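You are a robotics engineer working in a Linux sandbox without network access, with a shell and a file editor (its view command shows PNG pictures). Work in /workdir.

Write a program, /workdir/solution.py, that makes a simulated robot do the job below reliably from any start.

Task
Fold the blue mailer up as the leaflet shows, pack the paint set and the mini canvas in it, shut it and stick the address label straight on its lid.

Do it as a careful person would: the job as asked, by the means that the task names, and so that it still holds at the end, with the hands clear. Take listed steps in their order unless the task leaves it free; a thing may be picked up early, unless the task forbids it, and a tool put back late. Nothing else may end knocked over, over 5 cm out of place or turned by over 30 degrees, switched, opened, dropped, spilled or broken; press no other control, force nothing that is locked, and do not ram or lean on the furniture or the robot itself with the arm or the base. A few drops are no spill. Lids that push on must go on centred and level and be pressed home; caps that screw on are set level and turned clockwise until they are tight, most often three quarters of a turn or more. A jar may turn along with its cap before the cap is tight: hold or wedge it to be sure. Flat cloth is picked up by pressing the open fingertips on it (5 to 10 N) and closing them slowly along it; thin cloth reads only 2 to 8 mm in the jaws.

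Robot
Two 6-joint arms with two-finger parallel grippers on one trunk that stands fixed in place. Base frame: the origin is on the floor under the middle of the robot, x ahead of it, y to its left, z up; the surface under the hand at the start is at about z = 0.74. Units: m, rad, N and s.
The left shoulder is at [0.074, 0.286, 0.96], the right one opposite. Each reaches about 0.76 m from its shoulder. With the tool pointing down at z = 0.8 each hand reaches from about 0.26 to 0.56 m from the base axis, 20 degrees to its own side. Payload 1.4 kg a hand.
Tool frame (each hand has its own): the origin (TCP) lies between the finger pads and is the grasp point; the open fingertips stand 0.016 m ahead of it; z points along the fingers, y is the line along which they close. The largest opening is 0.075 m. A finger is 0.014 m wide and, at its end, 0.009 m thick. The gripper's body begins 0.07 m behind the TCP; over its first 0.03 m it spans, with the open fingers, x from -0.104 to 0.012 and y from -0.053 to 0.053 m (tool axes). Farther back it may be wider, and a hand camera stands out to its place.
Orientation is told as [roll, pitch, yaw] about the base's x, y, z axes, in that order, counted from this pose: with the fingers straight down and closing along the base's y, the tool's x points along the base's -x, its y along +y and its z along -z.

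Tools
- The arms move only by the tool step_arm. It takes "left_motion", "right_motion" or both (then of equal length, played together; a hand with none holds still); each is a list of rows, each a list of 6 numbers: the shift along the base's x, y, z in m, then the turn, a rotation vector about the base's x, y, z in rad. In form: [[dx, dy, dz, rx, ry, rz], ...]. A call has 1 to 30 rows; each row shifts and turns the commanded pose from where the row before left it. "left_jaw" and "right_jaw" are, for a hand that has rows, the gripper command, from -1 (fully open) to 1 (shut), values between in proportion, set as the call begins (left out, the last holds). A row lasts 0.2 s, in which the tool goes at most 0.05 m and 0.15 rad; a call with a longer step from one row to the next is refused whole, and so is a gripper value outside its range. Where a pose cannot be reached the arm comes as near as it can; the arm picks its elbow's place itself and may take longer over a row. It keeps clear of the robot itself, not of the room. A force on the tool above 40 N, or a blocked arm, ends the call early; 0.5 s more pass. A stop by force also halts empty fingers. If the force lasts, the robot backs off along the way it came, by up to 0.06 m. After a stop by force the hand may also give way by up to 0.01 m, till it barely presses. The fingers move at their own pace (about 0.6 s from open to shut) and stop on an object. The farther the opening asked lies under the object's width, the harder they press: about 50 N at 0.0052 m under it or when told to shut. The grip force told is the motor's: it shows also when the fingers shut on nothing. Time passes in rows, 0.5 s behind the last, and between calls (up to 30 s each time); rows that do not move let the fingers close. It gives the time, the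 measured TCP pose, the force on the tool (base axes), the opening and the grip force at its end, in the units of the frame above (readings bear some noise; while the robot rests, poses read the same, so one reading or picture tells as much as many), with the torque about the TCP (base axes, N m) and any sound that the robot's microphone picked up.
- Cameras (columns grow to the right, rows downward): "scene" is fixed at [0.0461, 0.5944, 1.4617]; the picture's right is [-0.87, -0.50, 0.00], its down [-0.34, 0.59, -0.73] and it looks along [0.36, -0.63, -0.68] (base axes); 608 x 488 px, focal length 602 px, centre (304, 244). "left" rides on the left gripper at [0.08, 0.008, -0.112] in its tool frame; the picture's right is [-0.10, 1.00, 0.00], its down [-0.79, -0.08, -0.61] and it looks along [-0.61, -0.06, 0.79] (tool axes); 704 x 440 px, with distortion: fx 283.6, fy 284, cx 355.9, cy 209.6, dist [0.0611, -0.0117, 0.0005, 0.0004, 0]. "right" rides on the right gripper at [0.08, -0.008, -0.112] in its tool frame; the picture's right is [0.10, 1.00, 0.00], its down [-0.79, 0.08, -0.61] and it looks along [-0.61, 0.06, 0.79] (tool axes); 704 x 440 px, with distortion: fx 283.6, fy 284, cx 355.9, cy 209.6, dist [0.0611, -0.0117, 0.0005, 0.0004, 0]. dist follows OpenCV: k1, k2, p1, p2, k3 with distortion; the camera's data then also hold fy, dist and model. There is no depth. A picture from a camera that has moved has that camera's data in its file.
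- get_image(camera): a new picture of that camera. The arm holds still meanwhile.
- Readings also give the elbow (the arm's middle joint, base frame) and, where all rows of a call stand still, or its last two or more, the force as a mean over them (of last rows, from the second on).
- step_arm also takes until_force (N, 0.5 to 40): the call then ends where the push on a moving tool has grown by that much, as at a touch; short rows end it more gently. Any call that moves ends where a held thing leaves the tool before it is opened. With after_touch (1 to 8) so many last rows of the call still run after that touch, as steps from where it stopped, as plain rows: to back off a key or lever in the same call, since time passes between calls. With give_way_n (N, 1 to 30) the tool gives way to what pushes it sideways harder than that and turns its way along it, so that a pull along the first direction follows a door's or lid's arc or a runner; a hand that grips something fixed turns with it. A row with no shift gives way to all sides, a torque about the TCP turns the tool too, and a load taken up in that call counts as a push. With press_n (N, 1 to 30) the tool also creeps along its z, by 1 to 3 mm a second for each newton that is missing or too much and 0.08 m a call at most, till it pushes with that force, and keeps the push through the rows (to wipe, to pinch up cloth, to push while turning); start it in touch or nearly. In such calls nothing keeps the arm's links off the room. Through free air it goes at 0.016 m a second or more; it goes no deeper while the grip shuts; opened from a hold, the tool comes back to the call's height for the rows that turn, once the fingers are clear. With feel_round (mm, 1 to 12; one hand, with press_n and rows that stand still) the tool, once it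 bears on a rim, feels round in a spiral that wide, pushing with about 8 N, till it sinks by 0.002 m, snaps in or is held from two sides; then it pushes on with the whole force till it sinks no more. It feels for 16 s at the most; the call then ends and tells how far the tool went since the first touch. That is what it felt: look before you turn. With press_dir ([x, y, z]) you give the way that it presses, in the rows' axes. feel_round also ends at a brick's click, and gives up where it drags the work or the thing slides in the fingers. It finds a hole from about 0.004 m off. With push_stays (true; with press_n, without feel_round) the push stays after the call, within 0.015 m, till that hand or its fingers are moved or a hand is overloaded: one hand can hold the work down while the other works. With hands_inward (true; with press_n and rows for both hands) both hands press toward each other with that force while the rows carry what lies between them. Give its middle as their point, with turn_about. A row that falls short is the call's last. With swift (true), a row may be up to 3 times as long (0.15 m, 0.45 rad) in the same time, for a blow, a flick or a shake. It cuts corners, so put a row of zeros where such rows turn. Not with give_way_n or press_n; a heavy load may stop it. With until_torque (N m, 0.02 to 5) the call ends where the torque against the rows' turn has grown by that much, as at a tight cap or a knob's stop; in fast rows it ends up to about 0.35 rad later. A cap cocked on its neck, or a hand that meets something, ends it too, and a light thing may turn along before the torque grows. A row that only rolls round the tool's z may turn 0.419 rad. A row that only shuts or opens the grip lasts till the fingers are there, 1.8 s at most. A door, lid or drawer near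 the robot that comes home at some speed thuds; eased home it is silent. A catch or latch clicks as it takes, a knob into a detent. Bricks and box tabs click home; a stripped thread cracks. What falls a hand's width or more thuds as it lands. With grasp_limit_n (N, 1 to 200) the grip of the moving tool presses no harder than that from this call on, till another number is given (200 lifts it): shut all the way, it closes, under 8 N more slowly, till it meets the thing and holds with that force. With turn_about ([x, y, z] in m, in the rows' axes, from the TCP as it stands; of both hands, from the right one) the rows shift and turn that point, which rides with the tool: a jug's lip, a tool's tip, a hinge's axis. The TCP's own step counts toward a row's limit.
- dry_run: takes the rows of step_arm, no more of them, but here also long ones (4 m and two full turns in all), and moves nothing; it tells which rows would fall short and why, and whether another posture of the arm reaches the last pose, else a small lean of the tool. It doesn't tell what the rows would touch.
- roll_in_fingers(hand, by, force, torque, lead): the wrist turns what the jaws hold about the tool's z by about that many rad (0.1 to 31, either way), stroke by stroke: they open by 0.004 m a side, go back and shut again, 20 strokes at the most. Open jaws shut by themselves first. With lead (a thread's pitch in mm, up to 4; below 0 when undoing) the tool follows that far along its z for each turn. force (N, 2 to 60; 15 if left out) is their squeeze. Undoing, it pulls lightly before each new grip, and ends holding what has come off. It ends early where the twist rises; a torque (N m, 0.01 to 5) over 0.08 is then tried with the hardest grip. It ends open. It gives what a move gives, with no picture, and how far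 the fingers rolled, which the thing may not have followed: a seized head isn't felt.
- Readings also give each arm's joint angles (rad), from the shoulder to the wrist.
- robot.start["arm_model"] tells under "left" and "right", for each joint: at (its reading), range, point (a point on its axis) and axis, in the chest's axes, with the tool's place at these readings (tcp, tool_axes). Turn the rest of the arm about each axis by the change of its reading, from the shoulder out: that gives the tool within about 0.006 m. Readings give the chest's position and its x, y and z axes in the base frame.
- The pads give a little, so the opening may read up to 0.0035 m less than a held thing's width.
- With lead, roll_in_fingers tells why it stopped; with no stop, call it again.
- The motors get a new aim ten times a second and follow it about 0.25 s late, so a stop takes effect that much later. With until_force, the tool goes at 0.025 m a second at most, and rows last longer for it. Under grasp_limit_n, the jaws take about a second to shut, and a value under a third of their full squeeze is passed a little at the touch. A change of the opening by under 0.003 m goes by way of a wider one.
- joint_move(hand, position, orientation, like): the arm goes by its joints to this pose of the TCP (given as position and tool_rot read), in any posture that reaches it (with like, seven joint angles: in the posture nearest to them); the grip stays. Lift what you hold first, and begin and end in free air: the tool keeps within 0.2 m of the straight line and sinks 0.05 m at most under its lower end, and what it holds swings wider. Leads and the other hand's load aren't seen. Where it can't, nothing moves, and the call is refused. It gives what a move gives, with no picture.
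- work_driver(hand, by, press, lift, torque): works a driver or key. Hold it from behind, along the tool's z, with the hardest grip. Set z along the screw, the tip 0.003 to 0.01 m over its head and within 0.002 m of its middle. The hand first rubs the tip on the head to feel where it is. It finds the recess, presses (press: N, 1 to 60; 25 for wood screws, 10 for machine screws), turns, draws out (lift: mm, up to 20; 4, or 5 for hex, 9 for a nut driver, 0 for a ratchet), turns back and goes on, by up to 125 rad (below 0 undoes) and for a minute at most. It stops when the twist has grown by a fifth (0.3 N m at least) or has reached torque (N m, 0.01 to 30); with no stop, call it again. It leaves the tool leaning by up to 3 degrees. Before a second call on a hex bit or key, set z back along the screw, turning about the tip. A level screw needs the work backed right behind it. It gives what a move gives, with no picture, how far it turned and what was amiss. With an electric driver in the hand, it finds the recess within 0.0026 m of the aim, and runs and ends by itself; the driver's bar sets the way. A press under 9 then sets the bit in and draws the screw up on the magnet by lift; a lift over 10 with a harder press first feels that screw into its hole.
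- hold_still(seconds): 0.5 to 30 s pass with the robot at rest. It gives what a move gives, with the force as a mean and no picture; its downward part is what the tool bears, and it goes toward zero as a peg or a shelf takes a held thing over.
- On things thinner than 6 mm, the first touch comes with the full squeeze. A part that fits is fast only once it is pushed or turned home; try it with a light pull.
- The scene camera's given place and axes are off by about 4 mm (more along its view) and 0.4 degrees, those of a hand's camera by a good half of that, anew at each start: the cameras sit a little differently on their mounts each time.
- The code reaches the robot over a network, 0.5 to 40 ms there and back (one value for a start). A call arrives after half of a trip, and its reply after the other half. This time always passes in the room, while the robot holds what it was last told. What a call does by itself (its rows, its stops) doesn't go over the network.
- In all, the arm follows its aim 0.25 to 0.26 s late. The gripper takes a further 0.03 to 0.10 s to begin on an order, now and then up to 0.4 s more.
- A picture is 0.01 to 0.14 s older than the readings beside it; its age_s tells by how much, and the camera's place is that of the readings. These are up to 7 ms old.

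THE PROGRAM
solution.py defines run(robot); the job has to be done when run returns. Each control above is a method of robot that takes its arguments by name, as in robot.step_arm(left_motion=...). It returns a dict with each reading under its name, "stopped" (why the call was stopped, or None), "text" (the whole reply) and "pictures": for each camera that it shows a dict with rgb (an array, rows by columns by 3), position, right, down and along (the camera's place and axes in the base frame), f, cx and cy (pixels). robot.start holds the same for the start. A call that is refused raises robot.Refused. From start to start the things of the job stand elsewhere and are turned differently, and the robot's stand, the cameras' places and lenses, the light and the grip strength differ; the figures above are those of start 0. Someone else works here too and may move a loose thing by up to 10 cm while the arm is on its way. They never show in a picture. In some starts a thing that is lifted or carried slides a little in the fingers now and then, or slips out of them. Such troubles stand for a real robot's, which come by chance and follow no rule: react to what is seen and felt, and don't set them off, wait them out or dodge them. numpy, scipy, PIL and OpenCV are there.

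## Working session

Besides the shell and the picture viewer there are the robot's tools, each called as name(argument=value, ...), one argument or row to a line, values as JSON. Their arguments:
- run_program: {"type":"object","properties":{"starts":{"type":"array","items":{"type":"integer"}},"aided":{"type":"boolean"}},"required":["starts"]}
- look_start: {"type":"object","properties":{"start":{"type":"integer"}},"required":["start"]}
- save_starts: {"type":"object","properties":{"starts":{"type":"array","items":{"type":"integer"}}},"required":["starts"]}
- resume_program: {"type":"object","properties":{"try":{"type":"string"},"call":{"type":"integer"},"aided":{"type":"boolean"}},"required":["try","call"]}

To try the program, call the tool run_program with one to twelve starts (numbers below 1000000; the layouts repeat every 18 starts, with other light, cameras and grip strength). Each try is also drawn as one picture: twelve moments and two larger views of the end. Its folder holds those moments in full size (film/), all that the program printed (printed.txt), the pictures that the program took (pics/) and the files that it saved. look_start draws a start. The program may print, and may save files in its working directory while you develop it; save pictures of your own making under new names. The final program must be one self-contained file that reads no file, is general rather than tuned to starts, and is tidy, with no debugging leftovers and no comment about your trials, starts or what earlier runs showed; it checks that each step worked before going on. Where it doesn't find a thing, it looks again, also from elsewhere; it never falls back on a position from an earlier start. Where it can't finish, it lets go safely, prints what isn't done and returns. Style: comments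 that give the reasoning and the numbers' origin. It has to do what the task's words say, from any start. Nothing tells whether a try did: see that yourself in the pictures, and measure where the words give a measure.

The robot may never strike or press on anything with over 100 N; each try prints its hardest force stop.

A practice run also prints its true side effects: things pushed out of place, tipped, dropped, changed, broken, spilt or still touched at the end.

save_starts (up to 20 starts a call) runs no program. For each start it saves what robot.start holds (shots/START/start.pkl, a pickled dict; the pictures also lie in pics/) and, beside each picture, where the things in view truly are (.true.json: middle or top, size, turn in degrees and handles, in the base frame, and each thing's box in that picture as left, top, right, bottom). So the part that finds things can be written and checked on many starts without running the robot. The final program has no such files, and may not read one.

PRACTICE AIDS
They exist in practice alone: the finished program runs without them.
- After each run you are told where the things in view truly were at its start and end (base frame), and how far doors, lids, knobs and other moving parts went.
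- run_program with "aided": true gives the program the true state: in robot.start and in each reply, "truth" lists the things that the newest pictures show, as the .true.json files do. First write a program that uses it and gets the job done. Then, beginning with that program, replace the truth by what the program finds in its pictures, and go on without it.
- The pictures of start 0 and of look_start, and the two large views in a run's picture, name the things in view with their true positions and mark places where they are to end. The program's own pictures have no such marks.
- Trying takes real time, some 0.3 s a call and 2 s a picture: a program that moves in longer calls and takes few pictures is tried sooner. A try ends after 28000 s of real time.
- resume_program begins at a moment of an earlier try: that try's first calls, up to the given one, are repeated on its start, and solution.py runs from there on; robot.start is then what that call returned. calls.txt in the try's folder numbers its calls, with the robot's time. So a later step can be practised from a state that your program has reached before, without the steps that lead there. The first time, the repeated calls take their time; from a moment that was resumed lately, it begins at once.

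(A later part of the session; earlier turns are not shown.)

```bash
cd /workdir; cat src/arm.py src/mailer.py src/hand.py
```

```text
class Trouble(Exception):
    """A step that didn't work."""


class Arm:
    """One arm: its readings, its command, and the calibration that turns readings into true poses."""
    # Calibration: joint offsets, sag per N m of weight, shift and tilt of the shoulder, camera mount.
    SPREAD = np.r_[np.radians([2, 2, 2, 3, 2, 2]), np.radians([0.001, 0.06, 0.1, 0.25, 0.25, 0.5]),
                   0.015, 0.008, 0.008, np.radians([0.3, 0.7]), [0.002] * 3, np.radians([0.25] * 3)]
    USUAL = np.r_[np.zeros(6), np.radians([0, 0.02, 0.03, 0.45, 0.4, 0.5]), np.zeros(11)]
    STIFFNESS = np.array([150, 250, 120, 20, 10, 12.0])   # N m a radian, from pressing on the table

    def __init__(self, start, hand):
        self.hand = hand
        self.side = 1 if hand == "left" else -1
        self.kin = Kinematics(start, hand)
        self.fix = self.USUAL.copy()
        self.command = read_pose(start, hand)
        self.read(start)
        self.mount = inv(self.reading) @ Camera(start["pictures"][hand]).T
        self.aim = self.now()
        self.load = np.zeros((0, 4))   # balls round what the hand carries, in tool axes
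        self.usual_weight = self.weight(self.kin.posture(pose([0.38, 0.1 * self.side, 0.78], DOWN)))[1]

    def read(self, reply):
        self.reading = read_pose(reply, self.hand)
        self.q = np.array(reply[self.hand + "_joint angles"])[Kinematics.JOINTS]
        self.opening = reply[self.hand + "_opening"]
        self.squeeze = reply[self.hand + "_gripper_force"]
        self.force = np.array(reply.get(self.hand + "_mean force", reply[self.hand + "_ft_force"]))

    def weight(self, q):
        """The tool's pose by the readings and the torque of the arm's own weight at each joint."""
        T, p, a = self.kin.forward(q)
        # Rough masses: their scale is absorbed by the fitted sag.
        masses = np.array([0, 1.4, 1.0, 0.45, 0.4, 0.7])
        centres = np.array([p[0], (p[1] + p[2]) / 2, (p[2] + p[3]) / 2, p[4], p[5], apply(T, [-0.04, 0, -0.09])])
        beyond = np.cumsum(masses[::-1])[::-1]
        moment = np.cumsum((masses[:, None] * centres)[::-1], 0)[::-1] - beyond[:, None] * p
        return T, 9.81 * (moment[:, 0] * a[:, 1] - moment[:, 1] * a[:, 0])

    def correction(self, q, fix=None, weight=None):
        """The true tool pose is this times the pose that is read at q."""
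        fix = self.fix if fix is None else fix
        T, torque = self.weight(q) if weight is None else weight
        bent = self.kin.forward(q + fix[:6] + fix[6:12] * torque)[0]
        shoulder = self.kin.points[0]
        tilt = rot([fix[15], fix[16], 0])
        return pose(shoulder - tilt @ shoulder + fix[12:15], tilt) @ bent @ inv(T)

    def lens(self, fix=None):
        fix = self.fix if fix is None else fix
        return self.mount @ pose(fix[17:20], rot(fix[20:23]))

    def now(self):
        return self.correction(self.q) @ self.reading

    def solve(self, target):
        """The command and the joint angles that give a true pose."""
        q = self.kin.posture(target)
        q = self.q if np.isnan(q).any() else q
        for _ in range(3):
            command = inv(self.correction(q)) @ target
            found = self.kin.posture(command)
            q = q if np.isnan(found).any() else found
        return command, found

    def loaded(self, T, force, at=None, torque=0):
        """Where to aim so that the hand stands at T while it pushes at a point (its tips) and twists so hard."""
        q = self.solve(T)[1]
        if np.isnan(q).any():
            return T
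        free, J = self.kin.jacobian(q)
        wrench = np.r_[force, cross((tip_of(T) if at is None else at) - T[:3, 3], force) + torque]
        bent = self.kin.forward(q + J.T @ wrench / self.STIFFNESS)[0]
        return pose(T[:3, 3] + bent[:3, 3] - free[:3, 3], bent[:3, :3] @ free[:3, :3].T @ T[:3, :3])

    def reach(self, T):
        """How far true poses are from the joints' ends, at 0.1 m for a radian; the sag is taken as in a usual pose."""
        offset = self.fix[:6] + self.fix[6:12] * self.usual_weight
        return 0.1 * self.kin.margin(self.kin.posture(pose(-self.fix[12:15]) @ T) - offset)

    def room(self, T, hand=SHUT_HAND):
        return np.minimum(self.reach(T), trunk_gap(self.kin.shape(T, hand)))


class Rig:
    """Both arms, moved along lists of true poses."""

    def __init__(self, robot):
        self.robot = robot
        self.arms = {h: Arm(robot.start, h) for h in HANDS}
        self.left, self.right = self.arms["left"], self.arms["right"]
        self.reply, self.clicks = robot.start, 0

    def take(self, reply):
        self.reply = reply
        self.clicks += "click" in reply["text"]
        for arm in self.arms.values():
            arm.read(reply)
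        return reply

    def play(self, paths, jaws=None, again=0, **options):
        """Each path is a list of true poses, one a row.

        The jolt of jaws that close under load can pass for an overload; the rows are taken up again so many times.
        """
        count = max(len(p) for p in paths.values())
        paths = {arm: list(path) + [path[-1]] * (count - len(path)) for arm, path in paths.items()}
        commands = {arm: [] for arm in paths}
        for arm, path in paths.items():
            for target in path:
                command, found = arm.solve(target)
                if arm.kin.margin(found) < -0.04:
                    raise Trouble(f"the {arm.hand} hand can't reach {np.round(target[:3, 3], 3)}")
                commands[arm].append(command)
        first = 0
        while first < count:
            last = min(first + 24, count)
            ahead = {arm: commands[arm][first:last] for arm in paths}
            # After a stop the first step may be a long one.
            lead = math.ceil(max(rows_between(arm.command, ahead[arm][0], 1) for arm in paths) / 1.05)
            arguments = {arm.hand + "_jaw": jaw(w) for arm, w in (jaws or {}).items()}
            for arm in paths:
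                poses = [between(arm.command, ahead[arm][0], k / lead) for k in range(lead)] or [arm.command]
                poses += ahead[arm]
                arguments[arm.hand + "_motion"] = [
                    np.r_[B[:3, 3] - A[:3, 3], rotvec(B[:3, :3] @ A[:3, :3].T)].tolist() for A, B in zip(poses, poses[1:])]
            try:
                reply = self.take(self.robot.step_arm(**arguments, **options))
            except self.robot.Refused as refusal:
                raise Trouble(str(refusal)) from None
            for arm in paths:
                arm.command, arm.aim = commands[arm][last - 1], paths[arm][last - 1]
            stop = reply["stopped"]
            if stop:
                # A stop drops the commands of both hands to somewhere near their poses.
                for arm in self.arms.values():
                    self.anchor(arm)
                if "left the tool" not in stop:
                    debug('  stop', again, stop[:75])
                    again -= 1
                    if again < 0 or max(np.linalg.norm(arm.force) for arm in paths) > 15:
                        raise Trouble(stop)
                last = first + max(0, int(re.search(r"row (\d+)", stop)[1]) - max(lead, 1))
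            elif "out of reach" in reply["text"]:
                for arm in paths:
                    self.anchor(arm)
                raise Trouble(next(line for line in reply["text"].splitlines() if "out of reach" in line))
            first = last

    def move(self, goals, speed=0.2, jaws=None, **options):
        """Straight through each hand's list of poses; both hands keep in step."""
        goals = {a: g if isinstance(g, list) else [g] for a, g in goals.items()}
        paths = {arm: [] for arm in goals}
        last = {arm: arm.aim for arm in goals}
        for k in range(max(len(g) for g in goals.values())):
            ends = {arm: g[min(k, len(g) - 1)] for arm, g in goals.items()}
            count = max(1, math.ceil(max(rows_between(last[arm], ends[arm], speed) for arm in goals)))
            for arm in goals:
                paths[arm] += [between(last[arm], ends[arm], (i + 1) / count) for i in range(count)]
            last = ends
        self.play(paths, jaws, **options)

    def grip(self, widths, **options):
        self.play({arm: [arm.aim] * 3 for arm in widths}, widths, **options)

    def wait(self, seconds):
        parts = math.ceil(seconds / 30)
        for _ in range(parts):
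            self.take(self.robot.hold_still(seconds=seconds / parts))

    def anchor(self, arm):
        """Makes the command known again by sending the arm to where it is."""
        arm.command, arm.aim = arm.reading, arm.now()
        angles = Rotation.from_matrix(arm.command[:3, :3] @ DOWN).as_euler("xyz")
        with contextlib.suppress(self.robot.Refused):
            self.take(self.robot.joint_move(hand=arm.hand, position=arm.command[:3, 3].tolist(),
                                            orientation=angles.tolist(), like=np.insert(arm.q, 2, 0).tolist()))

    def settle(self, arm):
        """In free air the hand follows its command; if it hasn't, the robot has cut the command short unannounced."""
        if np.linalg.norm(arm.reading[:3, 3] - arm.command[:3, 3]) > 0.008:
            debug('settle', (arm.reading - arm.command)[:3, 3] * 1000)
            aim = arm.aim
            self.anchor(arm)
            self.move({arm: aim}, speed=0.1)

    def look(self, name):
        """A picture with the calibrated pose of its camera."""
        camera = Camera(self.robot.get_image(camera=name)["pictures"][name])
        if name in self.arms:
            arm = self.arms[name]
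            camera.arm, camera.q, camera.reading = arm, arm.q, arm.reading
            camera.T = arm.now() @ arm.lens()
        for arm in self.arms.values():
            parts = [placed(arm.now(), part) for part in hand_parts(arm.opening)]
            for part in parts[:3] if arm is camera.arm else parts + [arm.kin.shape(arm.now(), SHUT_HAND)[-6:]]:
                camera.hide(part)
        return camera


def jaw(width):
    return float(np.clip(1 - 2 * width / 0.075, -1, 1))


def rows_between(A, B, speed):
    """Rows from A to B; a row lasts 0.2 s and may hold 0.05 m and 0.15 rad."""
    shift = np.linalg.norm(B[:3, 3] - A[:3, 3])
    turn = np.linalg.norm(rotvec(B[:3, :3] @ A[:3, :3].T))
    return max(shift / min(0.2 * speed, 0.045), turn / min(0.135, 2 * speed))


def make_panels():
    """name: (parent, a point on the crease, the way from the crease into the panel, outline), on the flat blank (m).

    The sizes were measured on pictures of the blank. A name's second part is the side: 1 right, -1 left.
    """
    tuck = [(73.6, 203), (73.7, 235), (71, 243), (66.3, 249.3), (59.6, 253.5), (52, 255.3)]
    front = [(85, -49), (85, -108.2), (10, -108.2), (7, -101)]
    table = {"floor": (None, (0, 0), (0, 1), box_corners(-88.4, 88.4, -49, 49)),
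             "front": ("floor", (0, -49), (0, -1), [(-u, v) for u, v in front] + [(0, -98)] + front[::-1]),
             "back": ("floor", (0, 49), (0, 1), box_corners(-85, 85, 49, 108.2)),
             "lid": ("back", (0, 108.2), (0, 1), box_corners(-78.5, 78.5, 108.2, 203)),
             "tuck": ("lid", (0, 203), (0, 1), tuck + [(-u, v) for u, v in tuck[::-1]])}
    ear = [(85, 52), (128, 52), (131, 55), (131, 89.8), (105.6, 104.4), (85, 105.6)]
    wing = [(77, 109.5), (90, 113.2), (103, 121.2), (116, 134.3), (128, 150), (128, 177.4), (77, 196)]
    for s in (1, -1):
        sides = {"front ear": ("front", 85, [(u, -v) for u, v in ear[::-1]]),
                 "back ear": ("back", 85, ear),
                 "wing": ("lid", 77, wing),
                 "outer": ("floor", 88.4, box_corners(88.4, 147.3, -50.3, 50.3)),
                 "top": (("outer", s), 147.3, box_corners(147.3, 154.1, -46, 46)),
                 "inner": (("top", s), 154.1, [(154.1, -46), (212, -43), (212, 43), (154.1, 46)])}
        for name, (parent, crease, outline) in sides.items():
            table[name, s] = (parent, (s * crease, 0), (s, 0), [(s * u, v) for u, v in outline[::s]])
    return {name: (parent, np.array([*at, 500 * CARD]) / 1000, np.array([*way, 0.0]), np.array(outline) / 1000)
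            for name, (parent, at, way, outline) in table.items()}


def hull_sides(outline):
    corners = outline[ConvexHull(outline).vertices]
    along = np.roll(corners, -1, 0) - corners
    normals = np.c_[along[:, 1], -along[:, 0]] / np.linalg.norm(along, axis=1)[:, None]
    return normals, dot(normals, corners)


def along_outline(outline, step):
    points = [np.linspace(a, b, int(np.linalg.norm(b - a) / step) + 1, endpoint=False)
              for a, b in zip(outline, np.roll(outline, -1, 0))]
    return np.pad(np.vstack(points), ((0, 0), (0, 1)), constant_values=CARD / 2)


HEIGHT = 62   # mm, of the side walls
PANELS = make_panels()
SIDES = {name: hull_sides(panel[3]) for name, panel in PANELS.items()}
EDGES = {name: along_outline(panel[3], 0.025) for name, panel in PANELS.items()}


class Mailer:
    """Where the floor lies and how far each crease is folded (degrees; 0 flat, 90 as in the shut box)."""

    def __init__(self, T, angles=None):
        self.T = T
        self.angles = {name: 0.0 for name in PANELS} | (angles or {})
        self.frames = {"floor": T}

    def folded(self, angles):
        return Mailer(self.T, self.angles | angles)

    def moved(self, T):
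        return Mailer(on_table(*T[:2, 3], yaw_of(T)), self.angles)

    def own(self):
        """The same in its own frame."""
        return Mailer(np.eye(4), self.angles)

    def frame(self, name):
        """The pose that takes a panel's points from the flat blank to where they are now."""
        if name not in self.frames:
            parent, at, way, _ = PANELS[name]
            self.frames[name] = self.frame(parent) @ turn_about(at, cross(way, EZ), math.radians(self.angles[name]))
        return self.frames[name]

    def slope(self, name):
        """A panel's angle with those of the parallel creases before it."""
        parent, _, way, _ = PANELS[name]
        return self.angles[name] + (self.slope(parent) if parent != "floor" and way @ PANELS[parent][2] > 0 else 0)

    def locked(self, side):
        return self.slope(("inner", side)) > 263

    def at(self, name, u, v, w=1.5):
        """A point given in mm on the flat blank; w is 0 on the outer face and 3 on the inner."""
        return apply(self.frame(name), np.array([u, v, w]) / 1000)

    def way(self, name, u, v, w):
        return self.frame(name)[:3, :3] @ unit([u, v, w])

    def crease(self, name, along=0):
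        """A frame on a panel's crease, fixed to its parent: x outward, y along the crease, z to the inner face."""
        parent, at, way, outline = PANELS[name]
        side = cross(EZ, way)
        return self.frame(parent) @ pose(at + along / 1000 * np.abs(side), np.c_[way, side, EZ])

    def gap(self, balls, skip=()):
        """The distance between some balls and the panels; a little short off their corners."""
        gaps = []
        for name in PANELS:
            if name not in skip:
                p = apply(inv(self.frame(name)), balls[..., :3])
                normals, offsets = SIDES[name]
                beside = np.maximum((p[..., :2] @ normals.T - offsets).max(-1), 0)
                gaps.append((np.hypot(beside, p[..., 2] - CARD / 2) - CARD / 2 - balls[..., 3]).min(-1))
        return np.min(gaps, 0)

    def rims(self):
        """Points along the edges of all panels, as balls."""
        points = np.vstack([apply(self.frame(name), EDGES[name]) for name in PANELS])
        return np.c_[points, np.zeros(len(points))]

    def touching(self, name, u, v, axes, face=-1, level=False):
        """The tool pose with the shut fingers at (u, v) and just on a panel's outer (-1) or inner (1) face."""
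        F = self.frame(name)
        T = with_tip(self.at(name, u, v, 1.5 + 1.5 * face), axes)
        p = apply(inv(F) @ T, FINGER_EDGES)
        outline = PANELS[name][3]
        over = ((p[:, :2] >= outline.min(0)) & (p[:, :2] <= outline.max(0))).all(1)
        depth = (CARD / 2 - face * (p[over, 2] - CARD / 2)).max()
        away = F[:3, 2] * [1, 1, not level]
        return shifted(T, face * depth * away / (away @ away))

    def grasping(self, name, u, v, flip, tilt=0):
        """The tool pose with the jaws across a panel, coming over its free edge, tilted in the panel's plane."""
        F = self.frame(name)[:3, :3]
        return tool(self.at(name, u, v), -F @ rot(math.radians(tilt) * EZ) @ PANELS[name][2], flip * F[:, 2])

    def leaning(self, toward, lean, facing):
        """Tool axes: the fingers' flat side faces one way, then the wrist leans toward another (degrees from u)."""
        axis = rot(math.radians(toward) * EZ) @ EY
        return self.T[:3, :3] @ rot(math.radians(lean) * axis) @ rot(math.radians(facing - 180) * EZ) @ DOWN


def crease_moment(length, angle, most=0):
    """What a crease pushes back with (N m) at this angle, when it has been folded that far or to most before."""
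    # Measured: the card keeps 0.565 of every degree beyond 13, and springs with 3 N m a radian and metre.
    return 3.0 * length * math.radians(angle - 0.565 * max(0, max(angle, most) - 13))


TIP = 0.0135   # from the TCP to where the fingertips touch


def tool(tip, along, across):
    """The tool pose that has its fingertips at tip, points along one direction and closes across another."""
    z = unit(along)
    y = unit(across - z * (np.asarray(across, float) @ z))
    return pose(np.asarray(tip, float) - TIP * z, np.c_[np.cross(y, z), y, z])


def tip_of(T):
    return apply(T, [0, 0, TIP])


def with_tip(tip, axes):
    return pose(np.asarray(tip, float) - TIP * axes[:, 2], axes)


def hand_parts(opening):
    """Balls (x, y, z, radius) that cover each finger, the gripper's body, the wrist and the camera; tool axes."""
    # A finger is a triangle, flat on the tool's +x side and sloping away on the other: x, z and its thickness.
    edge = [(0.005, TIP - 0.002, 0.004), (-0.004, TIP - 0.002, 0.004), (-0.053, -0.039, 0.016),
            (-0.083, -0.048, 0.02), (-0.083, -0.06, 0.02), (0.005, -0.06, 0.02)]
    rim = np.vstack([np.linspace(a, b, n, endpoint=False)
                     for a, b, n in zip(edge, edge[1:] + edge[:1], (1, 7, 2, 1, 4, 7))])
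    rim = np.vstack([rim, [(-0.01, -0.012, 0.009), (-0.012, -0.034, 0.014), (-0.028, -0.034, 0.014)]])
    fingers = [[(x, side * (opening / 2 + 0.002 + out * thick), z, 0.002) for x, z, thick in rim for out in (0, 1)]
               for side in (-1, 1)]
    body = [(*p, 0.007) for p in itertools.product(np.linspace(-0.086, 0, 5), np.linspace(-0.045, 0.045, 6),
                                                   (-0.068, -0.09))]
    wrist = [(-0.046, 0, z, 0.03) for z in (-0.115, -0.14, -0.165)]
    stalk = [(x, 0, -0.128, 0.007) for x in np.arange(-0.01, 0.08, 0.015)]
    return [np.array(part) for part in fingers + [body, wrist, stalk + [(0.088, 0, -0.121, 0.017)]]]


def hand_shape(opening):
    return np.vstack(hand_parts(opening))


SHUT_HAND = hand_shape(0.0)
AJAR_HAND = hand_shape(0.03)
OPEN_HAND = hand_shape(0.075)


def outermost(hand, count):
    """Some of the balls, far apart: enough to keep a hand off large things."""
    picked = [len(hand) - 1]
    while len(picked) < count:
        picked.append(cdist(hand[:, :3], hand[picked, :3]).min(1).argmax())
    return picked


OUTERMOST = outermost(OPEN_HAND, 40)


def upper(hand, beyond):
    """The hand without its fingertips."""
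    return hand[hand[:, 2] < TIP - beyond]


def placed(T, balls):
    """Balls carried to one pose or to many."""
    centres = balls[:, :3] @ np.swapaxes(T[..., :3, :3], -1, -2) + T[..., None, :3, 3]
    return np.concatenate([centres, np.broadcast_to(balls[:, 3:], centres.shape[:-1] + (1,))], -1)


def box_distance(points, T, half):
    """Distance of each point from a box; below 0 inside."""
    d = np.abs(apply(inv(T), points)) - half
    return np.linalg.norm(np.maximum(d, 0), axis=-1) + np.minimum(d.max(-1), 0)


def gap_between(a, b):
    return (cdist(a[:, :3], b[:, :3]) - a[:, 3:] - b[:, 3]).min()


def trunk_distance(points):
    """From the shelf that the arms stand on and from their shoulders, less the margin that the robot keeps."""
    shelf = box_distance(points, pose([0.0, 0.0, 0.826]), np.array([0.166, 0.43, 0.034]))
    x, y, z = np.moveaxis(points, -1, 0)
    return np.minimum(shelf, np.sqrt((x - 0.06) ** 2 + (np.abs(y) - 0.3) ** 2 + (z - np.clip(z, 0.86, 1.0)) ** 2) - 0.07)


def trunk_gap(balls):
    return (trunk_distance(balls[..., :3]) - balls[..., 3]).min(-1)


# The four long edges of the shut fingers, up to 0.04 m from their tips.
FINGER_EDGES = np.array([(x, side * (0.0072 + 0.19 * d), TIP - d) for d in np.arange(0, 0.04, 0.001)
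                         for x in (0.0055, -0.007 - 0.9 * max(0, d - 0.002)) for side in (-1, 1)])
```

```bash
cd /workdir; cat src/bench.py
```

```text
class Bench:
    """The robot with what it knows of the table and the mailer."""

    def __init__(self, rig):
        self.rig, self.arms = rig, list(rig.arms.values())
        self.room, self.mailer = Room.unseen(), Mailer(np.eye(4))
        self.things = *self.goods, self.label = loose_things()

    def survey(self):
        blank, views = calibrate(self)
        self.mailer = Mailer(blank)
        for thing in self.things:
            if thing.find(views) < 0.35:
                raise Trouble(f"the {thing.name} isn't to be seen")
        self.room = Room.mapped(views, blank, [thing.box() for thing in self.things])
        self.note_things()

    def note_things(self, without=None):
        self.room.set_things([thing.box() for thing in self.things if thing is not without and not thing.packed])

    def other(self, arm):
        return self.rig.right if arm is self.rig.left else self.rig.left

    def clear(self, arm, poses, shape):
        """The clearance of each pose from the room, the robot and the mailer."""
        balls = arm.kin.shape(np.array(poses), shape)
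        other = self.other(arm)
        beside = other.kin.shape(other.aim, hand_shape(other.opening))
        return np.min([self.room.gap(balls), self.mailer.gap(balls), [gap_between(b, beside) for b in balls]], 0)

    def travel(self, arm, target, width=None):
        """To a pose through free air: by the joints, lifted and drawn back as far as it takes."""
        kin, shape = arm.kin, np.vstack([hand_shape(max(arm.opening, width or 0)), arm.load])
        command, end = arm.solve(target)
        if kin.margin(end) < 0:
            raise Trouble(f"the {arm.hand} hand can't reach {np.round(target[:3, 3], 3)}")
        start = kin.posture(arm.command)
        start = arm.q if np.isnan(start).any() else start
        share = np.linspace(0, 1, 21)
        joints = start + share[:, None] * (end - start)
        direct = [kin.forward(q)[0] for q in joints]
        corrections = np.array([between(arm.aim @ inv(direct[0]), target @ inv(command), s) for s in share])
        bulge = np.minimum(1, 5 * np.minimum(share, 1 - share))
        best = (-np.inf, None)
        for up, back, out in DETOURS:
            bent = kin.posture(np.array([shifted(T, b * np.array([-back, arm.side * out, up]))
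                                         for b, T in zip(bulge, direct)]))
            if np.isnan(bent).any():
                continue
            bent = np.clip(bent, np.minimum(joints, kin.range[:, 0] + 0.06), np.maximum(joints, kin.range[:, 1] - 0.06))
            path = np.array([kin.forward(q)[0] for q in bent])
            gaps = self.clear(arm, corrections @ path, shape)
            spare = (gaps - np.minimum(0.02, np.interp(share, [0, 0.2, 0.8, 1], [gaps[0], 0.02, 0.02, gaps[-1]]))).min()
            if spare > best[0] + 0.002 and bent[1:-1, 2].min() > 0.5:
                best = (spare, path)
            if best[0] > -0.002:
                break
        if best[0] < -0.018:
            raise Trouble(f"the {arm.hand} hand finds no free way")
        rows = [arm.correction(kin.posture(T)) @ T for T in thinned(best[1], 0.25)[:-1]]
        self.rig.play({arm: rows + [target]}, None if width is None else {arm: width})
        self.rig.settle(arm)

    def park(self, *arms):
        for arm in arms or self.arms:
            if np.linalg.norm(arm.aim - parked(arm)) > 0.01:
                self.travel(arm, parked(arm))

    def slide(self, arm, way, stations):
        """Takes hold of the mailer and slides it through some stations."""
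        rig, start, width = self.rig, stations[0], way.how[1]
        above, grasp = way.poses
        self.park(self.other(arm))
        self.travel(arm, start @ above, width)
        rig.move({arm: start @ grasp}, speed=0.1)
        if way.presses:
            rig.move({arm: arm.loaded(start @ grasp, -8 * EZ)}, speed=0.05)
            rig.play({arm: [arm.loaded(T, -8 * EZ) for T in thinned([S @ grasp for S in stations], 0.08)]})
            self.mailer = self.mailer.moved(arm.now() @ inv(grasp))
        else:
            rig.grip({arm: 0}, grasp_limit_n=30)
            if 0.001 < arm.opening < 0.013:
                rig.play({arm: thinned([shifted(S @ grasp, 0.006 * EZ) for S in stations] + [stations[-1] @ grasp], 0.12)})
                self.mailer = self.mailer.moved(stations[-1])
            rig.grip({arm: width})
        rig.move({arm: self.mailer.T @ above}, speed=0.15)

    def arrange(self, steps):
        """Slides the mailer, if need be, to where one of some steps can be done; gives that step and its plan."""
        for attempt in range(8):
            choices = [Choice(step, self) for step in steps]
            here, step = max(((c.best(0), c.step) for c in choices), key=lambda o: o[0][0])
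            if here[0] > (GOOD if attempt == 0 else 0.009):
                return step, here[1:]
            routes = Routes(self)
            reached = np.flatnonzero(np.isfinite(routes.cost))
            # A sample of the stations will do; it is densest near by.
            odds = np.random.default_rng(attempt).random(len(reached)) * (routes.cost[reached] + 20)
            reached = reached[np.argsort(np.where(reached == routes.first, 0, odds))[:2500]]
            for choice in choices:
                choice.weigh(routes.stations[reached])
            # A station counts by the steps that it serves well, less the trouble of getting there.
            worth = lambda value: np.where(value > TIGHT, np.minimum(value / (1.5 * GOOD), 1) ** 2, 0)
            total = lambda worths: worths.max(0) + 0.25 * worths.sum(0)
            hope = total(np.array([worth(c.value) for c in choices])) - routes.cost[reached] / 300
            best = (-np.inf, None, None)
            for k in np.argsort(-hope)[:400]:
                if hope[k] < best[0] + 0.03:
                    break
                values = np.array([c.best(k)[0] for c in choices])
                score = total(worth(values)) - routes.cost[reached[k]] / 300
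                if values.max() > TIGHT and score > best[0]:
                    best = (score, reached[k], values)
            if best[1] is None:
                if self.make_room(0.25):
                    continue
                raise Trouble("there is no room to " + steps[0].name)
            if best[1] == routes.first:
                return step, here[1:]
            debug('station', routes.stations[best[1]][:2, 3], round(math.degrees(yaw_of(routes.stations[best[1]]))), best[2] * 1000, routes.cost[best[1]])
            (arm, way), stations, _ = routes.first_stroke(best[1])
            try:
                self.slide(arm, way, stations)
            except Trouble as trouble:
                debug('!!', trouble)
                self.withdraw(arm)
            self.look(arm)
        raise Trouble("the mailer can't be brought into place to " + steps[0].name)

    def do(self, steps):
        """Does some steps in the order that their places suggest, each until the mailer shows that it has worked."""
        tries = dict.fromkeys(steps, 0)
        while steps := [step for step in steps if not step.done(self.mailer, tries[step])]:
            step = max(steps, key=tries.get)
            if tries[step] >= 5:
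                raise Trouble("it didn't work to " + step.name)
            step, (arm, way, holder, hold) = self.arrange(steps)
            debug('--', step.name, arm.hand, way.how, hold and hold.how)
            tries[step] += 1
            step.failures += ((arm, way.how, self.mailer.T),)
            try:
                if holder is None:
                    self.park(self.other(arm))
                step.run(self, arm, way, holder, hold)
            except Trouble as trouble:
                debug('!!', trouble)
                self.withdraw(arm, self.other(arm))
                self.look(arm)

    def grasps_on(self, thing):
        """For each arm and tilt of the hand with which a thing can be picked up: the clearance and the grasp."""
        self.note_things(without=thing)
        found = {}
        for arm, tilt, flip in itertools.product(self.arms, (0, -12, 12, -24, 24, -36, 36), (1, -1)):
            G = thing.T @ thing.grasp(flip, tilt)
            way = Way([shifted(G, 0.075 * EZ), G], hand_shape(2 * thing.half[1] + 0.02), None)
            gap = min(way.clearance(arm, np.eye(4)[None], self.room, True)[0],
                      self.mailer.gap(placed(way.poses, upper(way.shape, 0.006))).min() + 0.004)
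            if gap > found.get((arm, tilt), (TIGHT,))[0]:
                found[arm, tilt] = (gap, G)
        self.note_things()
        return found

    def carry(self, thing, arm, flip, tilt, goal, lift):
        """Picks a thing up and sets it down at goal, coming down from lift above it."""
        rig, width = self.rig, 2 * thing.half[1]
        _, G = self.grasps_on(thing).get((arm, tilt), (0, None))
        if G is None:
            raise Trouble(f"the {thing.name} can't be got at")
        self.travel(arm, shifted(G, 0.075 * EZ), min(0.075, width + 0.024))
        before = thing.T
        self.find_again(thing, arm)
        change = inv(before) @ thing.T
        change = change @ pose(axes=rot(np.pi * (change[0, 0] < 0) * EZ))
        if np.linalg.norm(change[:3, 3]) > 0.015 or abs(yaw_of(change)) > 0.15:
            raise Trouble(f"the {thing.name} has been moved")
        G = before @ change @ inv(before) @ G
        rig.move({arm: [shifted(G, 0.04 * EZ), G]}, speed=0.1)
        rig.play({arm: [arm.aim] * 5}, {arm: 0}, grasp_limit_n=30)
        held = lambda: abs(arm.opening - width + 0.001) < 0.004
        try:
            if held():
                rig.move({arm: shifted(G, 0.075 * EZ)}, speed=0.12)
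            if held():
                arm.load = placed(inv(G) @ thing.T, np.pad(np.vstack([thing.outline, thing.outline / 2]), ((0, 0), (0, 2))))
                self.note_things(without=thing)
                G = goal @ thing.grasp(flip, tilt)
                self.travel(arm, shifted(G, lift * EZ))
            if held():
                rig.move({arm: [shifted(G, 0.015 * EZ)]}, speed=0.1)
                rig.move({arm: G}, speed=0.04)
            if not held():
                raise Trouble(f"the {thing.name} isn't in the hand")
            rig.grip({arm: width + 0.008})
            rig.move({arm: shifted(G, lift * EZ)}, speed=0.12)
            thing.T = goal
        finally:
            arm.load = arm.load[:0]
            self.find_again(thing, arm)

    def move_aside(self, thing):
        """Carries a thing that is in the way to the edge of where the hands reach."""
        thing.moved_aside = True
        for _ in range(3):
            grasps = self.grasps_on(thing)
            self.note_things(without=thing)
            places = np.array([on_table(x, y, yaw) for x, y, yaw in itertools.product(
                np.arange(0.22, 0.56, 0.02), np.arange(-0.6, 0.6, 0.02), np.radians(np.arange(0, 180, 30)))])
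            rim = np.pad(np.vstack([thing.outline * 1.3, thing.outline * [0, 1.8]]), ((0, 0), (0, 2)))
            spots = placed(places, rim)
            free = np.minimum(self.room.gap(spots, "card"), self.mailer.gap(spots) - 0.03)
            places = places[self.room.bears(spots) & (free > 0.02)]
            # The mailer is worked on midway between the shoulders.
            far = np.minimum(np.abs(places[:, 1, 3] + 0.05), 0.42) - 0.1 * np.linalg.norm(places[:, :2, 3] - thing.T[:2, 3], axis=1)
            best = (-np.inf,)
            for ((arm, tilt), (gap, _)), flip in itertools.product(grasps.items(), (1, -1)):
                G = thing.grasp(flip, tilt)
                gaps = Way([shifted(G, 0.075 * EZ), G], OPEN_HAND, None).clearance(arm, places, self.room, True)
                worth = np.where(gaps > GOOD, far + 5 * min(gap, GOOD) + np.minimum(gaps, 0.03) - 5e-4 * abs(tilt), -np.inf)
                if len(worth) and worth.max() > best[0]:
                    best = (worth.max(), arm, flip, tilt, places[worth.argmax()])
            self.note_things()
            if len(best) == 1:
                return
            debug('aside', thing.name, thing.T[:2, 3], best[1].hand, best[2:4], best[4][:2, 3])
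            try:
                self.park(self.other(best[1]))
                return self.carry(thing, *best[1:], 0.075)
            except Trouble as trouble:
                debug('!!', trouble)
                self.withdraw(best[1])

    def make_room(self, within):
        """Moves the thing aside that is nearest to the mailer, if any is within some distance."""
        gaps = {thing: self.mailer.gap(placed(thing.T, np.pad(along_outline(thing.outline, 0.01), ((0, 0), (0, 1)))))
                for thing in self.goods if not thing.moved_aside and not thing.packed}
        near = [thing for thing in sorted(gaps, key=gaps.get) if gaps[thing] < within]
        for thing in near[:1]:
            self.move_aside(thing)
        return bool(near)

    def withdraw(self, *arms):
        """Lets go and draws the hands back out the way their fingers point, as far as they can."""
        for arm in arms:
            with contextlib.suppress(Trouble):
                if arm.aim[2, 3] < TABLE + 0.2:
                    self.rig.move({arm: arm.now()}, speed=0.1)
        for arm in sorted(arms, key=lambda arm: arm.opening > 0.001):
            if arm.aim[2, 3] < TABLE + 0.2:
                with contextlib.suppress(Trouble):
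                    if 0.001 < arm.opening < 0.03:
                        self.rig.grip({arm: 0.03})
                        self.rig.move({arm: arm.now()}, speed=0.1)
                options = [shifted(arm.aim, length * unit(up * EZ - arm.aim[:3, 2]))
                           for length in (0.11, 0.08, 0.05, 0.02) for up in (0, 0.4, 1, 10)]
                with contextlib.suppress(Trouble, StopIteration):
                    self.rig.move({arm: next(T for T in options if arm.room(T) > 0.002)}, speed=0.1)

    def press(self, arm, hold, force):
        """Holds the mailer down with shut fingertips."""
        above, T = self.mailer.T @ hold.poses
        other = self.other(arm)
        if min(gap_between(arm.kin.shape(P, SHUT_HAND), other.kin.shape(other.aim, OPEN_HAND)) for P in (above, T)) < 0.04:
            self.park(other)
        self.travel(arm, above, 0)
        self.rig.move({arm: shifted(T, -0.012 * T[:3, 2])}, speed=0.15)
        self.rig.move({arm: [shifted(T, -0.003 * EZ), arm.loaded(T, -force * EZ)]}, speed=0.06)
        arm.retreat = [T, above]

    def let_go(self, arm):
        self.rig.move({arm: arm.retreat}, speed=0.15)


# Ways round: how far up, back to the robot and out to the arm's own side; the shortest first.
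DETOURS = sorted(itertools.product((0, 0.03, 0.06, 0.1, 0.15), (0, 0.04, 0.08, -0.04), (0, 0.06, 0.12)),
                 key=np.linalg.norm)


def thinned(poses, speed):
    """Rows at a steady speed along closely spaced poses."""
    length = np.cumsum([0] + [rows_between(A, B, speed) + 1e-6 for A, B in zip(poses, poses[1:])])
    places = np.interp(np.linspace(0, length[-1], math.ceil(length[-1]) + 1)[1:], length, np.arange(len(poses)))
    return [between(poses[min(int(s), len(poses) - 2)], poses[min(int(s), len(poses) - 2) + 1],
                    s - min(int(s), len(poses) - 2)) for s in places]
```

```bash
cd /workdir; cat src/plan.py
```

```text
class Room:
    """The table and how far each point above it is from the things that stand there."""
    CELL = 0.007
    CORNER = np.array([0.0, -0.77, TABLE])
    SHAPE, LEVELS = (130, 220), 80

    def __init__(self, heights, table):
        self.heights, self.table = heights, table
        layers = [self.cells() + level * self.CELL * EZ for level in range(self.LEVELS)]

        def field(distance):
            return np.dstack([np.float32(distance(points)) for points in layers])

        plate = field(trunk_distance)
        # What else each kind of thing must keep off: a hand that works alone has the other arm parked beside it.
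        # The shelf's size includes the margin that the robot keeps with its hands, which the card doesn't need.
        self.robot = {"card": plate + 0.012, "hand": plate} | {
            hand: np.minimum(plate, field(lambda p: box_distance(p, pose([0.19, -side * 0.41, 1.17]), [0.18, 0.085, 0.21])))
            for hand, side in zip(HANDS, (1, -1))}
        self.set_things([])

    @classmethod
    def unseen(cls):
        """The room before it is mapped: the table's loose things are up to 0.08 m high, leaflets stand at its back."""
        x = cls.cells()[..., 0]
        return cls(np.clip(3 * (x - 0.48), 0.08, 0.35), x > 0)

    @classmethod
    def mapped(cls, views, blank, boxes):
        """From pictures of the table with the flat blank and some known loose things on it."""
        cells = cls.cells()
        wood, free = [camera.shows("wood") for camera in views], [1 - camera.hidden for camera in views]

        def shows_table(z):
            """Whether about half of the pictures show the table behind each cell at this height."""
            seen, in_view = (sum(table_map(camera, np.float32(image), cls.CELL, cls.CORNER[:2], cls.SHAPE, TABLE + z)
                                 for camera, image in zip(views, images)) for images in (wood, free))
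            return seen > np.maximum(0.9, 0.42 * in_view)

        bare = ndimage.binary_opening(shows_table(0), np.ones((3, 3)))
        # The table is square to the robot; its front and its left end are where most of the wood stops.
        rows, columns = np.flatnonzero(bare.sum(1) > 25), np.flatnonzero(bare.sum(0) > 15)
        table = np.zeros(cls.SHAPE, bool)
        table[rows[0] + 1:, :columns[-1]] = True
        flat = apply(inv(blank), cells)
        known = bare | ~table | np.array([[cv2.pointPolygonTest(OUTLINE.astype(np.float32), p[:2], True) > -0.012
                                           for p in row] for row in flat])
        for T, half in boxes:
            known |= (np.abs(apply(inv(T), cells))[..., :2] < half[:2] + 0.012 + half[2]).all(-1)
        known = ~ndimage.binary_opening(~known, np.ones((3, 3)), border_value=1)
        # Where no table shows past a thing, it is a leaflet, which leans back by 1 in 3.
        behind = cells[..., 0] - np.maximum.accumulate(np.where(known, cells[..., 0], 0), 0)
        heights = np.where(known, 0, np.minimum(0.01 + 3 * behind, 0.4))
        for z in np.arange(0.22, 0.01, -0.02):
            heights[~known & shows_table(z)] = z
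        return cls(heights, table)

    @classmethod
    def cells(cls):
        return np.dstack([*(np.indices(cls.SHAPE) * cls.CELL + cls.CORNER[:2, None, None]), np.full(cls.SHAPE, TABLE)])

    def set_things(self, boxes):
        """Adds loose things, each a pose and its half sizes, to what stands fixed."""
        heights = self.heights.copy()
        for T, half in boxes:
            under = (np.abs(apply(inv(T), self.cells()))[..., :2] < half[:2]).all(-1)
            heights[under] = np.maximum(heights[under], T[2, 3] + half[2] - TABLE)
        free = (np.arange(self.LEVELS) + 0.5) * self.CELL > heights[..., None]
        field = np.float32((ndimage.distance_transform_edt(free) - 0.5) * self.CELL)
        self.fields = {kind: np.minimum(field, near).ravel() for kind, near in self.robot.items()}

    def index(self, points, axis):
        cell = ((points[..., axis] - self.CORNER[axis]) / self.CELL + 0.5).astype(np.int32)
        return np.clip(cell, 0, (*self.SHAPE, self.LEVELS)[axis] - 1)

    def gap(self, balls, kind="hand"):
        flat = (self.index(balls, 0) * self.SHAPE[1] + self.index(balls, 1)) * self.LEVELS + self.index(balls, 2)
        return (self.fields[kind][flat] - balls[..., 3]).min(-1)

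    def bears(self, points):
        return self.table[self.index(points, 0), self.index(points, 1)].all(-1)


# A clearance of GOOD covers what the arms' calibration and their sag leave open; under TIGHT nothing is tried.
GOOD, TIGHT = 0.014, 0.005


class Way:
    """One hand's part in a step: key poses in the mailer's frame, the first of them in free air."""

    def __init__(self, poses, shape, how, cost=0.0, presses=False, only=None, shared=slice(None)):
        self.poses, self.shape, self.how, self.cost = np.array(poses), shape, how, cost
        self.presses = presses   # on the card, so that the table must be under its last pose
        self.only = only         # the arm that it is for, if not for both
        self.shared = shared     # the poses at which the other hand is there too

    def clearance(self, arm, stations, room, alone):
        T = stations[:, None] @ self.poses
        gap = np.where((room.bears(T[:, -1:, :3, 3]) | (not self.presses)) & (self.only in (None, arm)), 1.0, -1.0)
        for k in range(len(self.poses)):
            ok = gap > TIGHT
            gap[ok] = np.minimum(gap[ok], arm.reach(T[ok, k]))
        for k in range(len(self.poses)):
            ok = gap > TIGHT
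            balls = arm.kin.shape(T[ok, k], self.shape[OUTERMOST])
            gap[ok] = np.minimum(gap[ok], room.gap(balls, arm.hand if alone else "hand"))
        return gap


class Step:
    """Something to be done to the mailer. It offers ways for the working hand and for one that holds."""
    name = ""
    support = [(0, 0)]   # places on the blank (mm) that need the table under them
    failures = ()        # the arm, the way and the station of each try that didn't work

    def ways(self, m):
        raise NotImplementedError

    def holds(self, m):
        return None

    def states(self, m):
        return [m]


class Choice:
    """The best way of doing a step, for each of many places of the mailer (stations)."""

    def __init__(self, step, bench):
        self.step, self.m, self.room, self.arms = step, bench.mailer.own(), bench.room, bench.arms
        self.ways, self.holds = step.ways(self.m), step.holds(self.m)
        self.here = bench.mailer.T
        self.weigh(self.here[None])

    def weigh(self, stations):
        step, m, room, self.stations = self.step, self.m, self.room, stations
        self.space = np.where(room.bears(placed(stations, np.pad(step.support, ((0, 0), (0, 2))) / 1000)), 1.0, -1.0)
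        # The card may come nearer to things than a hand may, and where it lies already it has room.
        lying = np.where(np.abs(stations - self.here).max((1, 2)) < 1e-6, 1, rims_gap(m.rims(), stations, room))
        swept = [state.rims()[np.abs(state.rims() - m.rims()).max(1) > 0.001] for state in step.states(m)]
        for gap in [lying] + [rims_gap(rims, stations, room) for rims in swept if len(rims)]:
            self.space = np.minimum(self.space, gap + 0.008)
        self.work = self.values(self.ways, self.space > TIGHT, room, self.holds is None)
        for arm, how, T in step.failures:
            # What has failed at about this station is left as a last resort, and that arm is trusted less there.
            near = np.linalg.norm((stations - T)[:, :2] @ [[0.1, 0], [0, 0], [0, 0], [0, 1]], axis=(1, 2)) < 0.04
            share = np.where(near, np.array([[0.15 if way.how == how else 0.7] for way in self.ways] or 1), 1)
            values = self.work[self.arms.index(arm)]
            values[:] = np.minimum(values, TIGHT + share * (values - TIGHT))
        self.value = self.work.max((0, 1))
        if self.holds is not None:
            self.hold = self.values(self.holds, self.value > TIGHT, room, False)
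            self.value = np.minimum(self.work.max(1), self.hold.max(1)[::-1]).max(0)

    def values(self, ways, wanted, room, alone):
        """Clearance less cost, by arm, way and station."""
        out = np.full((2, max(1, len(ways)), len(wanted)), -1, np.float32)
        for (a, arm), (w, way) in itertools.product(enumerate(self.arms), enumerate(ways)):
            gap = np.minimum(way.clearance(arm, self.stations[wanted], room, alone), self.space[wanted])
            out[a, w, wanted] = np.minimum(gap, 2 * GOOD) - way.cost
        return out

    def best(self, k):
        """At one station: the value, the working arm and its way, the holding arm and its way."""
        best = (-1.0, None, None, None, None)
        S = self.stations[k]
        for flat in np.argsort(-self.work[..., k], None)[:12]:
            a, w = np.unravel_index(flat, self.work.shape[:2])
            value = self.work[a, w, k]
            if value <= max(best[0], TIGHT):
                break
            arm, way, other = self.arms[a], self.ways[w], self.arms[1 - a]
            if self.holds is None:
                return value, arm, way, None, None
            swept = arm.kin.shape(S @ way.poses[way.shared], way.shape).reshape(-1, 4)
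            small, large = swept[swept[:, 3] < 0.01], swept[swept[:, 3] >= 0.01]
            tree = cKDTree(small[:, :3])
            for h in np.argsort(-self.hold[1 - a, :, k])[:40]:
                if self.hold[1 - a, h, k] <= max(best[0], TIGHT):
                    break
                balls = other.kin.shape(S @ self.holds[h].poses[-1], SHUT_HAND)
                distance, nearest = tree.query(balls[:, :3])
                # The robot itself keeps its hands 0.012 m apart.
                apart = min((distance - balls[:, 3] - small[nearest, 3]).min() - 0.007, gap_between(large, balls) - 0.003)
                both = min(value, self.hold[1 - a, h, k], apart)
                if both > best[0]:
                    best = (both, arm, way, other, self.holds[h])
        return best


def rims_gap(rims, stations, room):
    """How far points of the mailer are from the things on the table, and from the robot, at each station."""
    return np.concatenate([room.gap(placed(part, rims), "card") for part in np.array_split(stations, len(stations) // 2000 + 1)])


def handles(m):
    """Holds by which the mailer can be slid about: on standing flaps and walls, or with both fingertips on the card."""
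    spots = [("front", u, -84) for u in (-35, 35)] + [("tuck", 0, 232)]
    spots += [(("inner", s), s * 188, 0) for s in (1, -1)] + [(("wing", s), s * 104, 160) for s in (1, -1)]
    spots = [(name, u, v) for name, u, v in spots if 55 < m.slope(name) < 110 and m.at(name, u, v)[2] < 0.075]
    spots += [(("outer", s), s * 125, -10) for s in (1, -1) if m.locked(s)]
    ways = []
    for (name, u, v), flip, tilt in itertools.product(spots, (1, -1), (0, -20, 20) if len(spots) < 4 else (0,)):
        # The jaws come down nearer to upright than the flap stands, and turn it that far.
        turn = np.clip(88 - m.slope(name), -8, 18)
        G, own = m.folded({name: m.angles[name] + turn}).grasping(name, u, v, flip, tilt), [name]
        if name[0] == "outer":
            G, own = shifted(G, 0.0034 * m.way(name, 0, 0, 1)), [key for key in PANELS if key[1] == name[1]]
        poses, width = [shifted(G, -0.055 * G[:3, 2]), G], 0.028 + 0.001 * abs(turn)
        if m.gap(placed(np.array(poses), hand_shape(width)), own).min() > 0.005:
            # A pull on the front wall could bend it open again while nothing holds it.
            ways.append(Way(poses, hand_shape(width), (name, width), abs(tilt) * 1e-4 + 0.002 * (name == "front")))
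    return ways


class Routes:
    """The stations that the mailer can be slid to, with what it takes to get there."""
    STEP = (0.015, 0.015, math.radians(7.5))
    REGRASP = 25   # as costly as so many steps

    def __init__(self, bench):
        m, room = bench.mailer.own(), bench.room
        here = np.r_[bench.mailer.T[:2, 3], yaw_of(bench.mailer.T)]
        spans = [np.arange(min(0, round((low - at) / step)), max(0, round((high - at) / step)) + 1)
                 for at, step, low, high in zip(here, self.STEP, (0.2, -0.34), (0.54, 0.22))] + [np.arange(48)]
        index = np.stack(np.meshgrid(*spans, indexing="ij"), -1)
        places = here + index.reshape(-1, 3) * self.STEP
        stations = np.array([on_table(0, 0, yaw) for yaw in places[:48, 2]])[index[..., 2].ravel()]
        stations[:, :2, 3] = places[:, :2]
        first = np.flatnonzero(~index.reshape(-1, 3).any(1))[0]
        gap = rims_gap(m.rims(), stations, room)
        middle = placed(stations, np.array([[0, 0.02, 0, 0], [0, 0.06, 0, 0]]))
        free = (gap >= min(0.004, gap[first])) & room.bears(middle)
        free[first] = True
        number = np.where(free, np.cumsum(free) - 1, -1).reshape(index.shape[:3])
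        self.stations, self.gap, self.first, n = stations[free], gap[free], number.ravel()[first], free.sum()
        self.grasps = [(arm, way) for arm in bench.rig.arms.values() for way in handles(m)]
        # One layer of the graph for the mailer let go, and one for each grasp.
        padded = np.pad(number, ((1, 1), (1, 1), (0, 0)), constant_values=-1)
        steps = [(np.roll(padded, d, (0, 1, 2))[1:-1, 1:-1][number >= 0], np.linalg.norm(d))
                 for d in itertools.product((-1, 0, 1), repeat=3) if d > (0, 0, 0)]
        near = np.clip(1 - self.gap / 0.015, 0, 2) * 6
        edges = [(np.zeros(0, np.int32),) * 3]
        for layer, (arm, way) in enumerate(self.grasps, 1):
            reach = way.clearance(arm, self.stations, room, True)
            ok = reach > 0.01
            a = np.flatnonzero(ok)
            edges.append((np.int32(a), np.int32(a + layer * n), self.REGRASP * (0.5 + 100 * way.cost) + 0 * a))
            for b, length in steps:
                a = np.flatnonzero(ok & (b >= 0) & ok[b])
                edges.append((np.int32(a + layer * n), np.int32(b[a] + layer * n), length * (1 + near[a] + near[b[a]])))
        a, b, cost = map(np.concatenate, zip(*edges))
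        graph = sparse.csr_matrix((cost, (a, b)), shape=(n * (len(self.grasps) + 1),) * 2)
        cost, self.before = dijkstra(graph, False, self.first, True)
        self.cost = cost[:n]

    def first_stroke(self, goal):
        """The grasp and the stations of the first part of the way to a station, and whether that is all of it."""
        nodes, n = [goal], len(self.stations)
        while nodes[-1] != self.first:
            nodes.append(self.before[nodes[-1]])
        stroke = list(itertools.takewhile(lambda node: node >= n, nodes[-2::-1]))
        return self.grasps[stroke[0] // n - 1], self.stations[np.array(stroke) % n], len(stroke) == len(nodes) - 2
```

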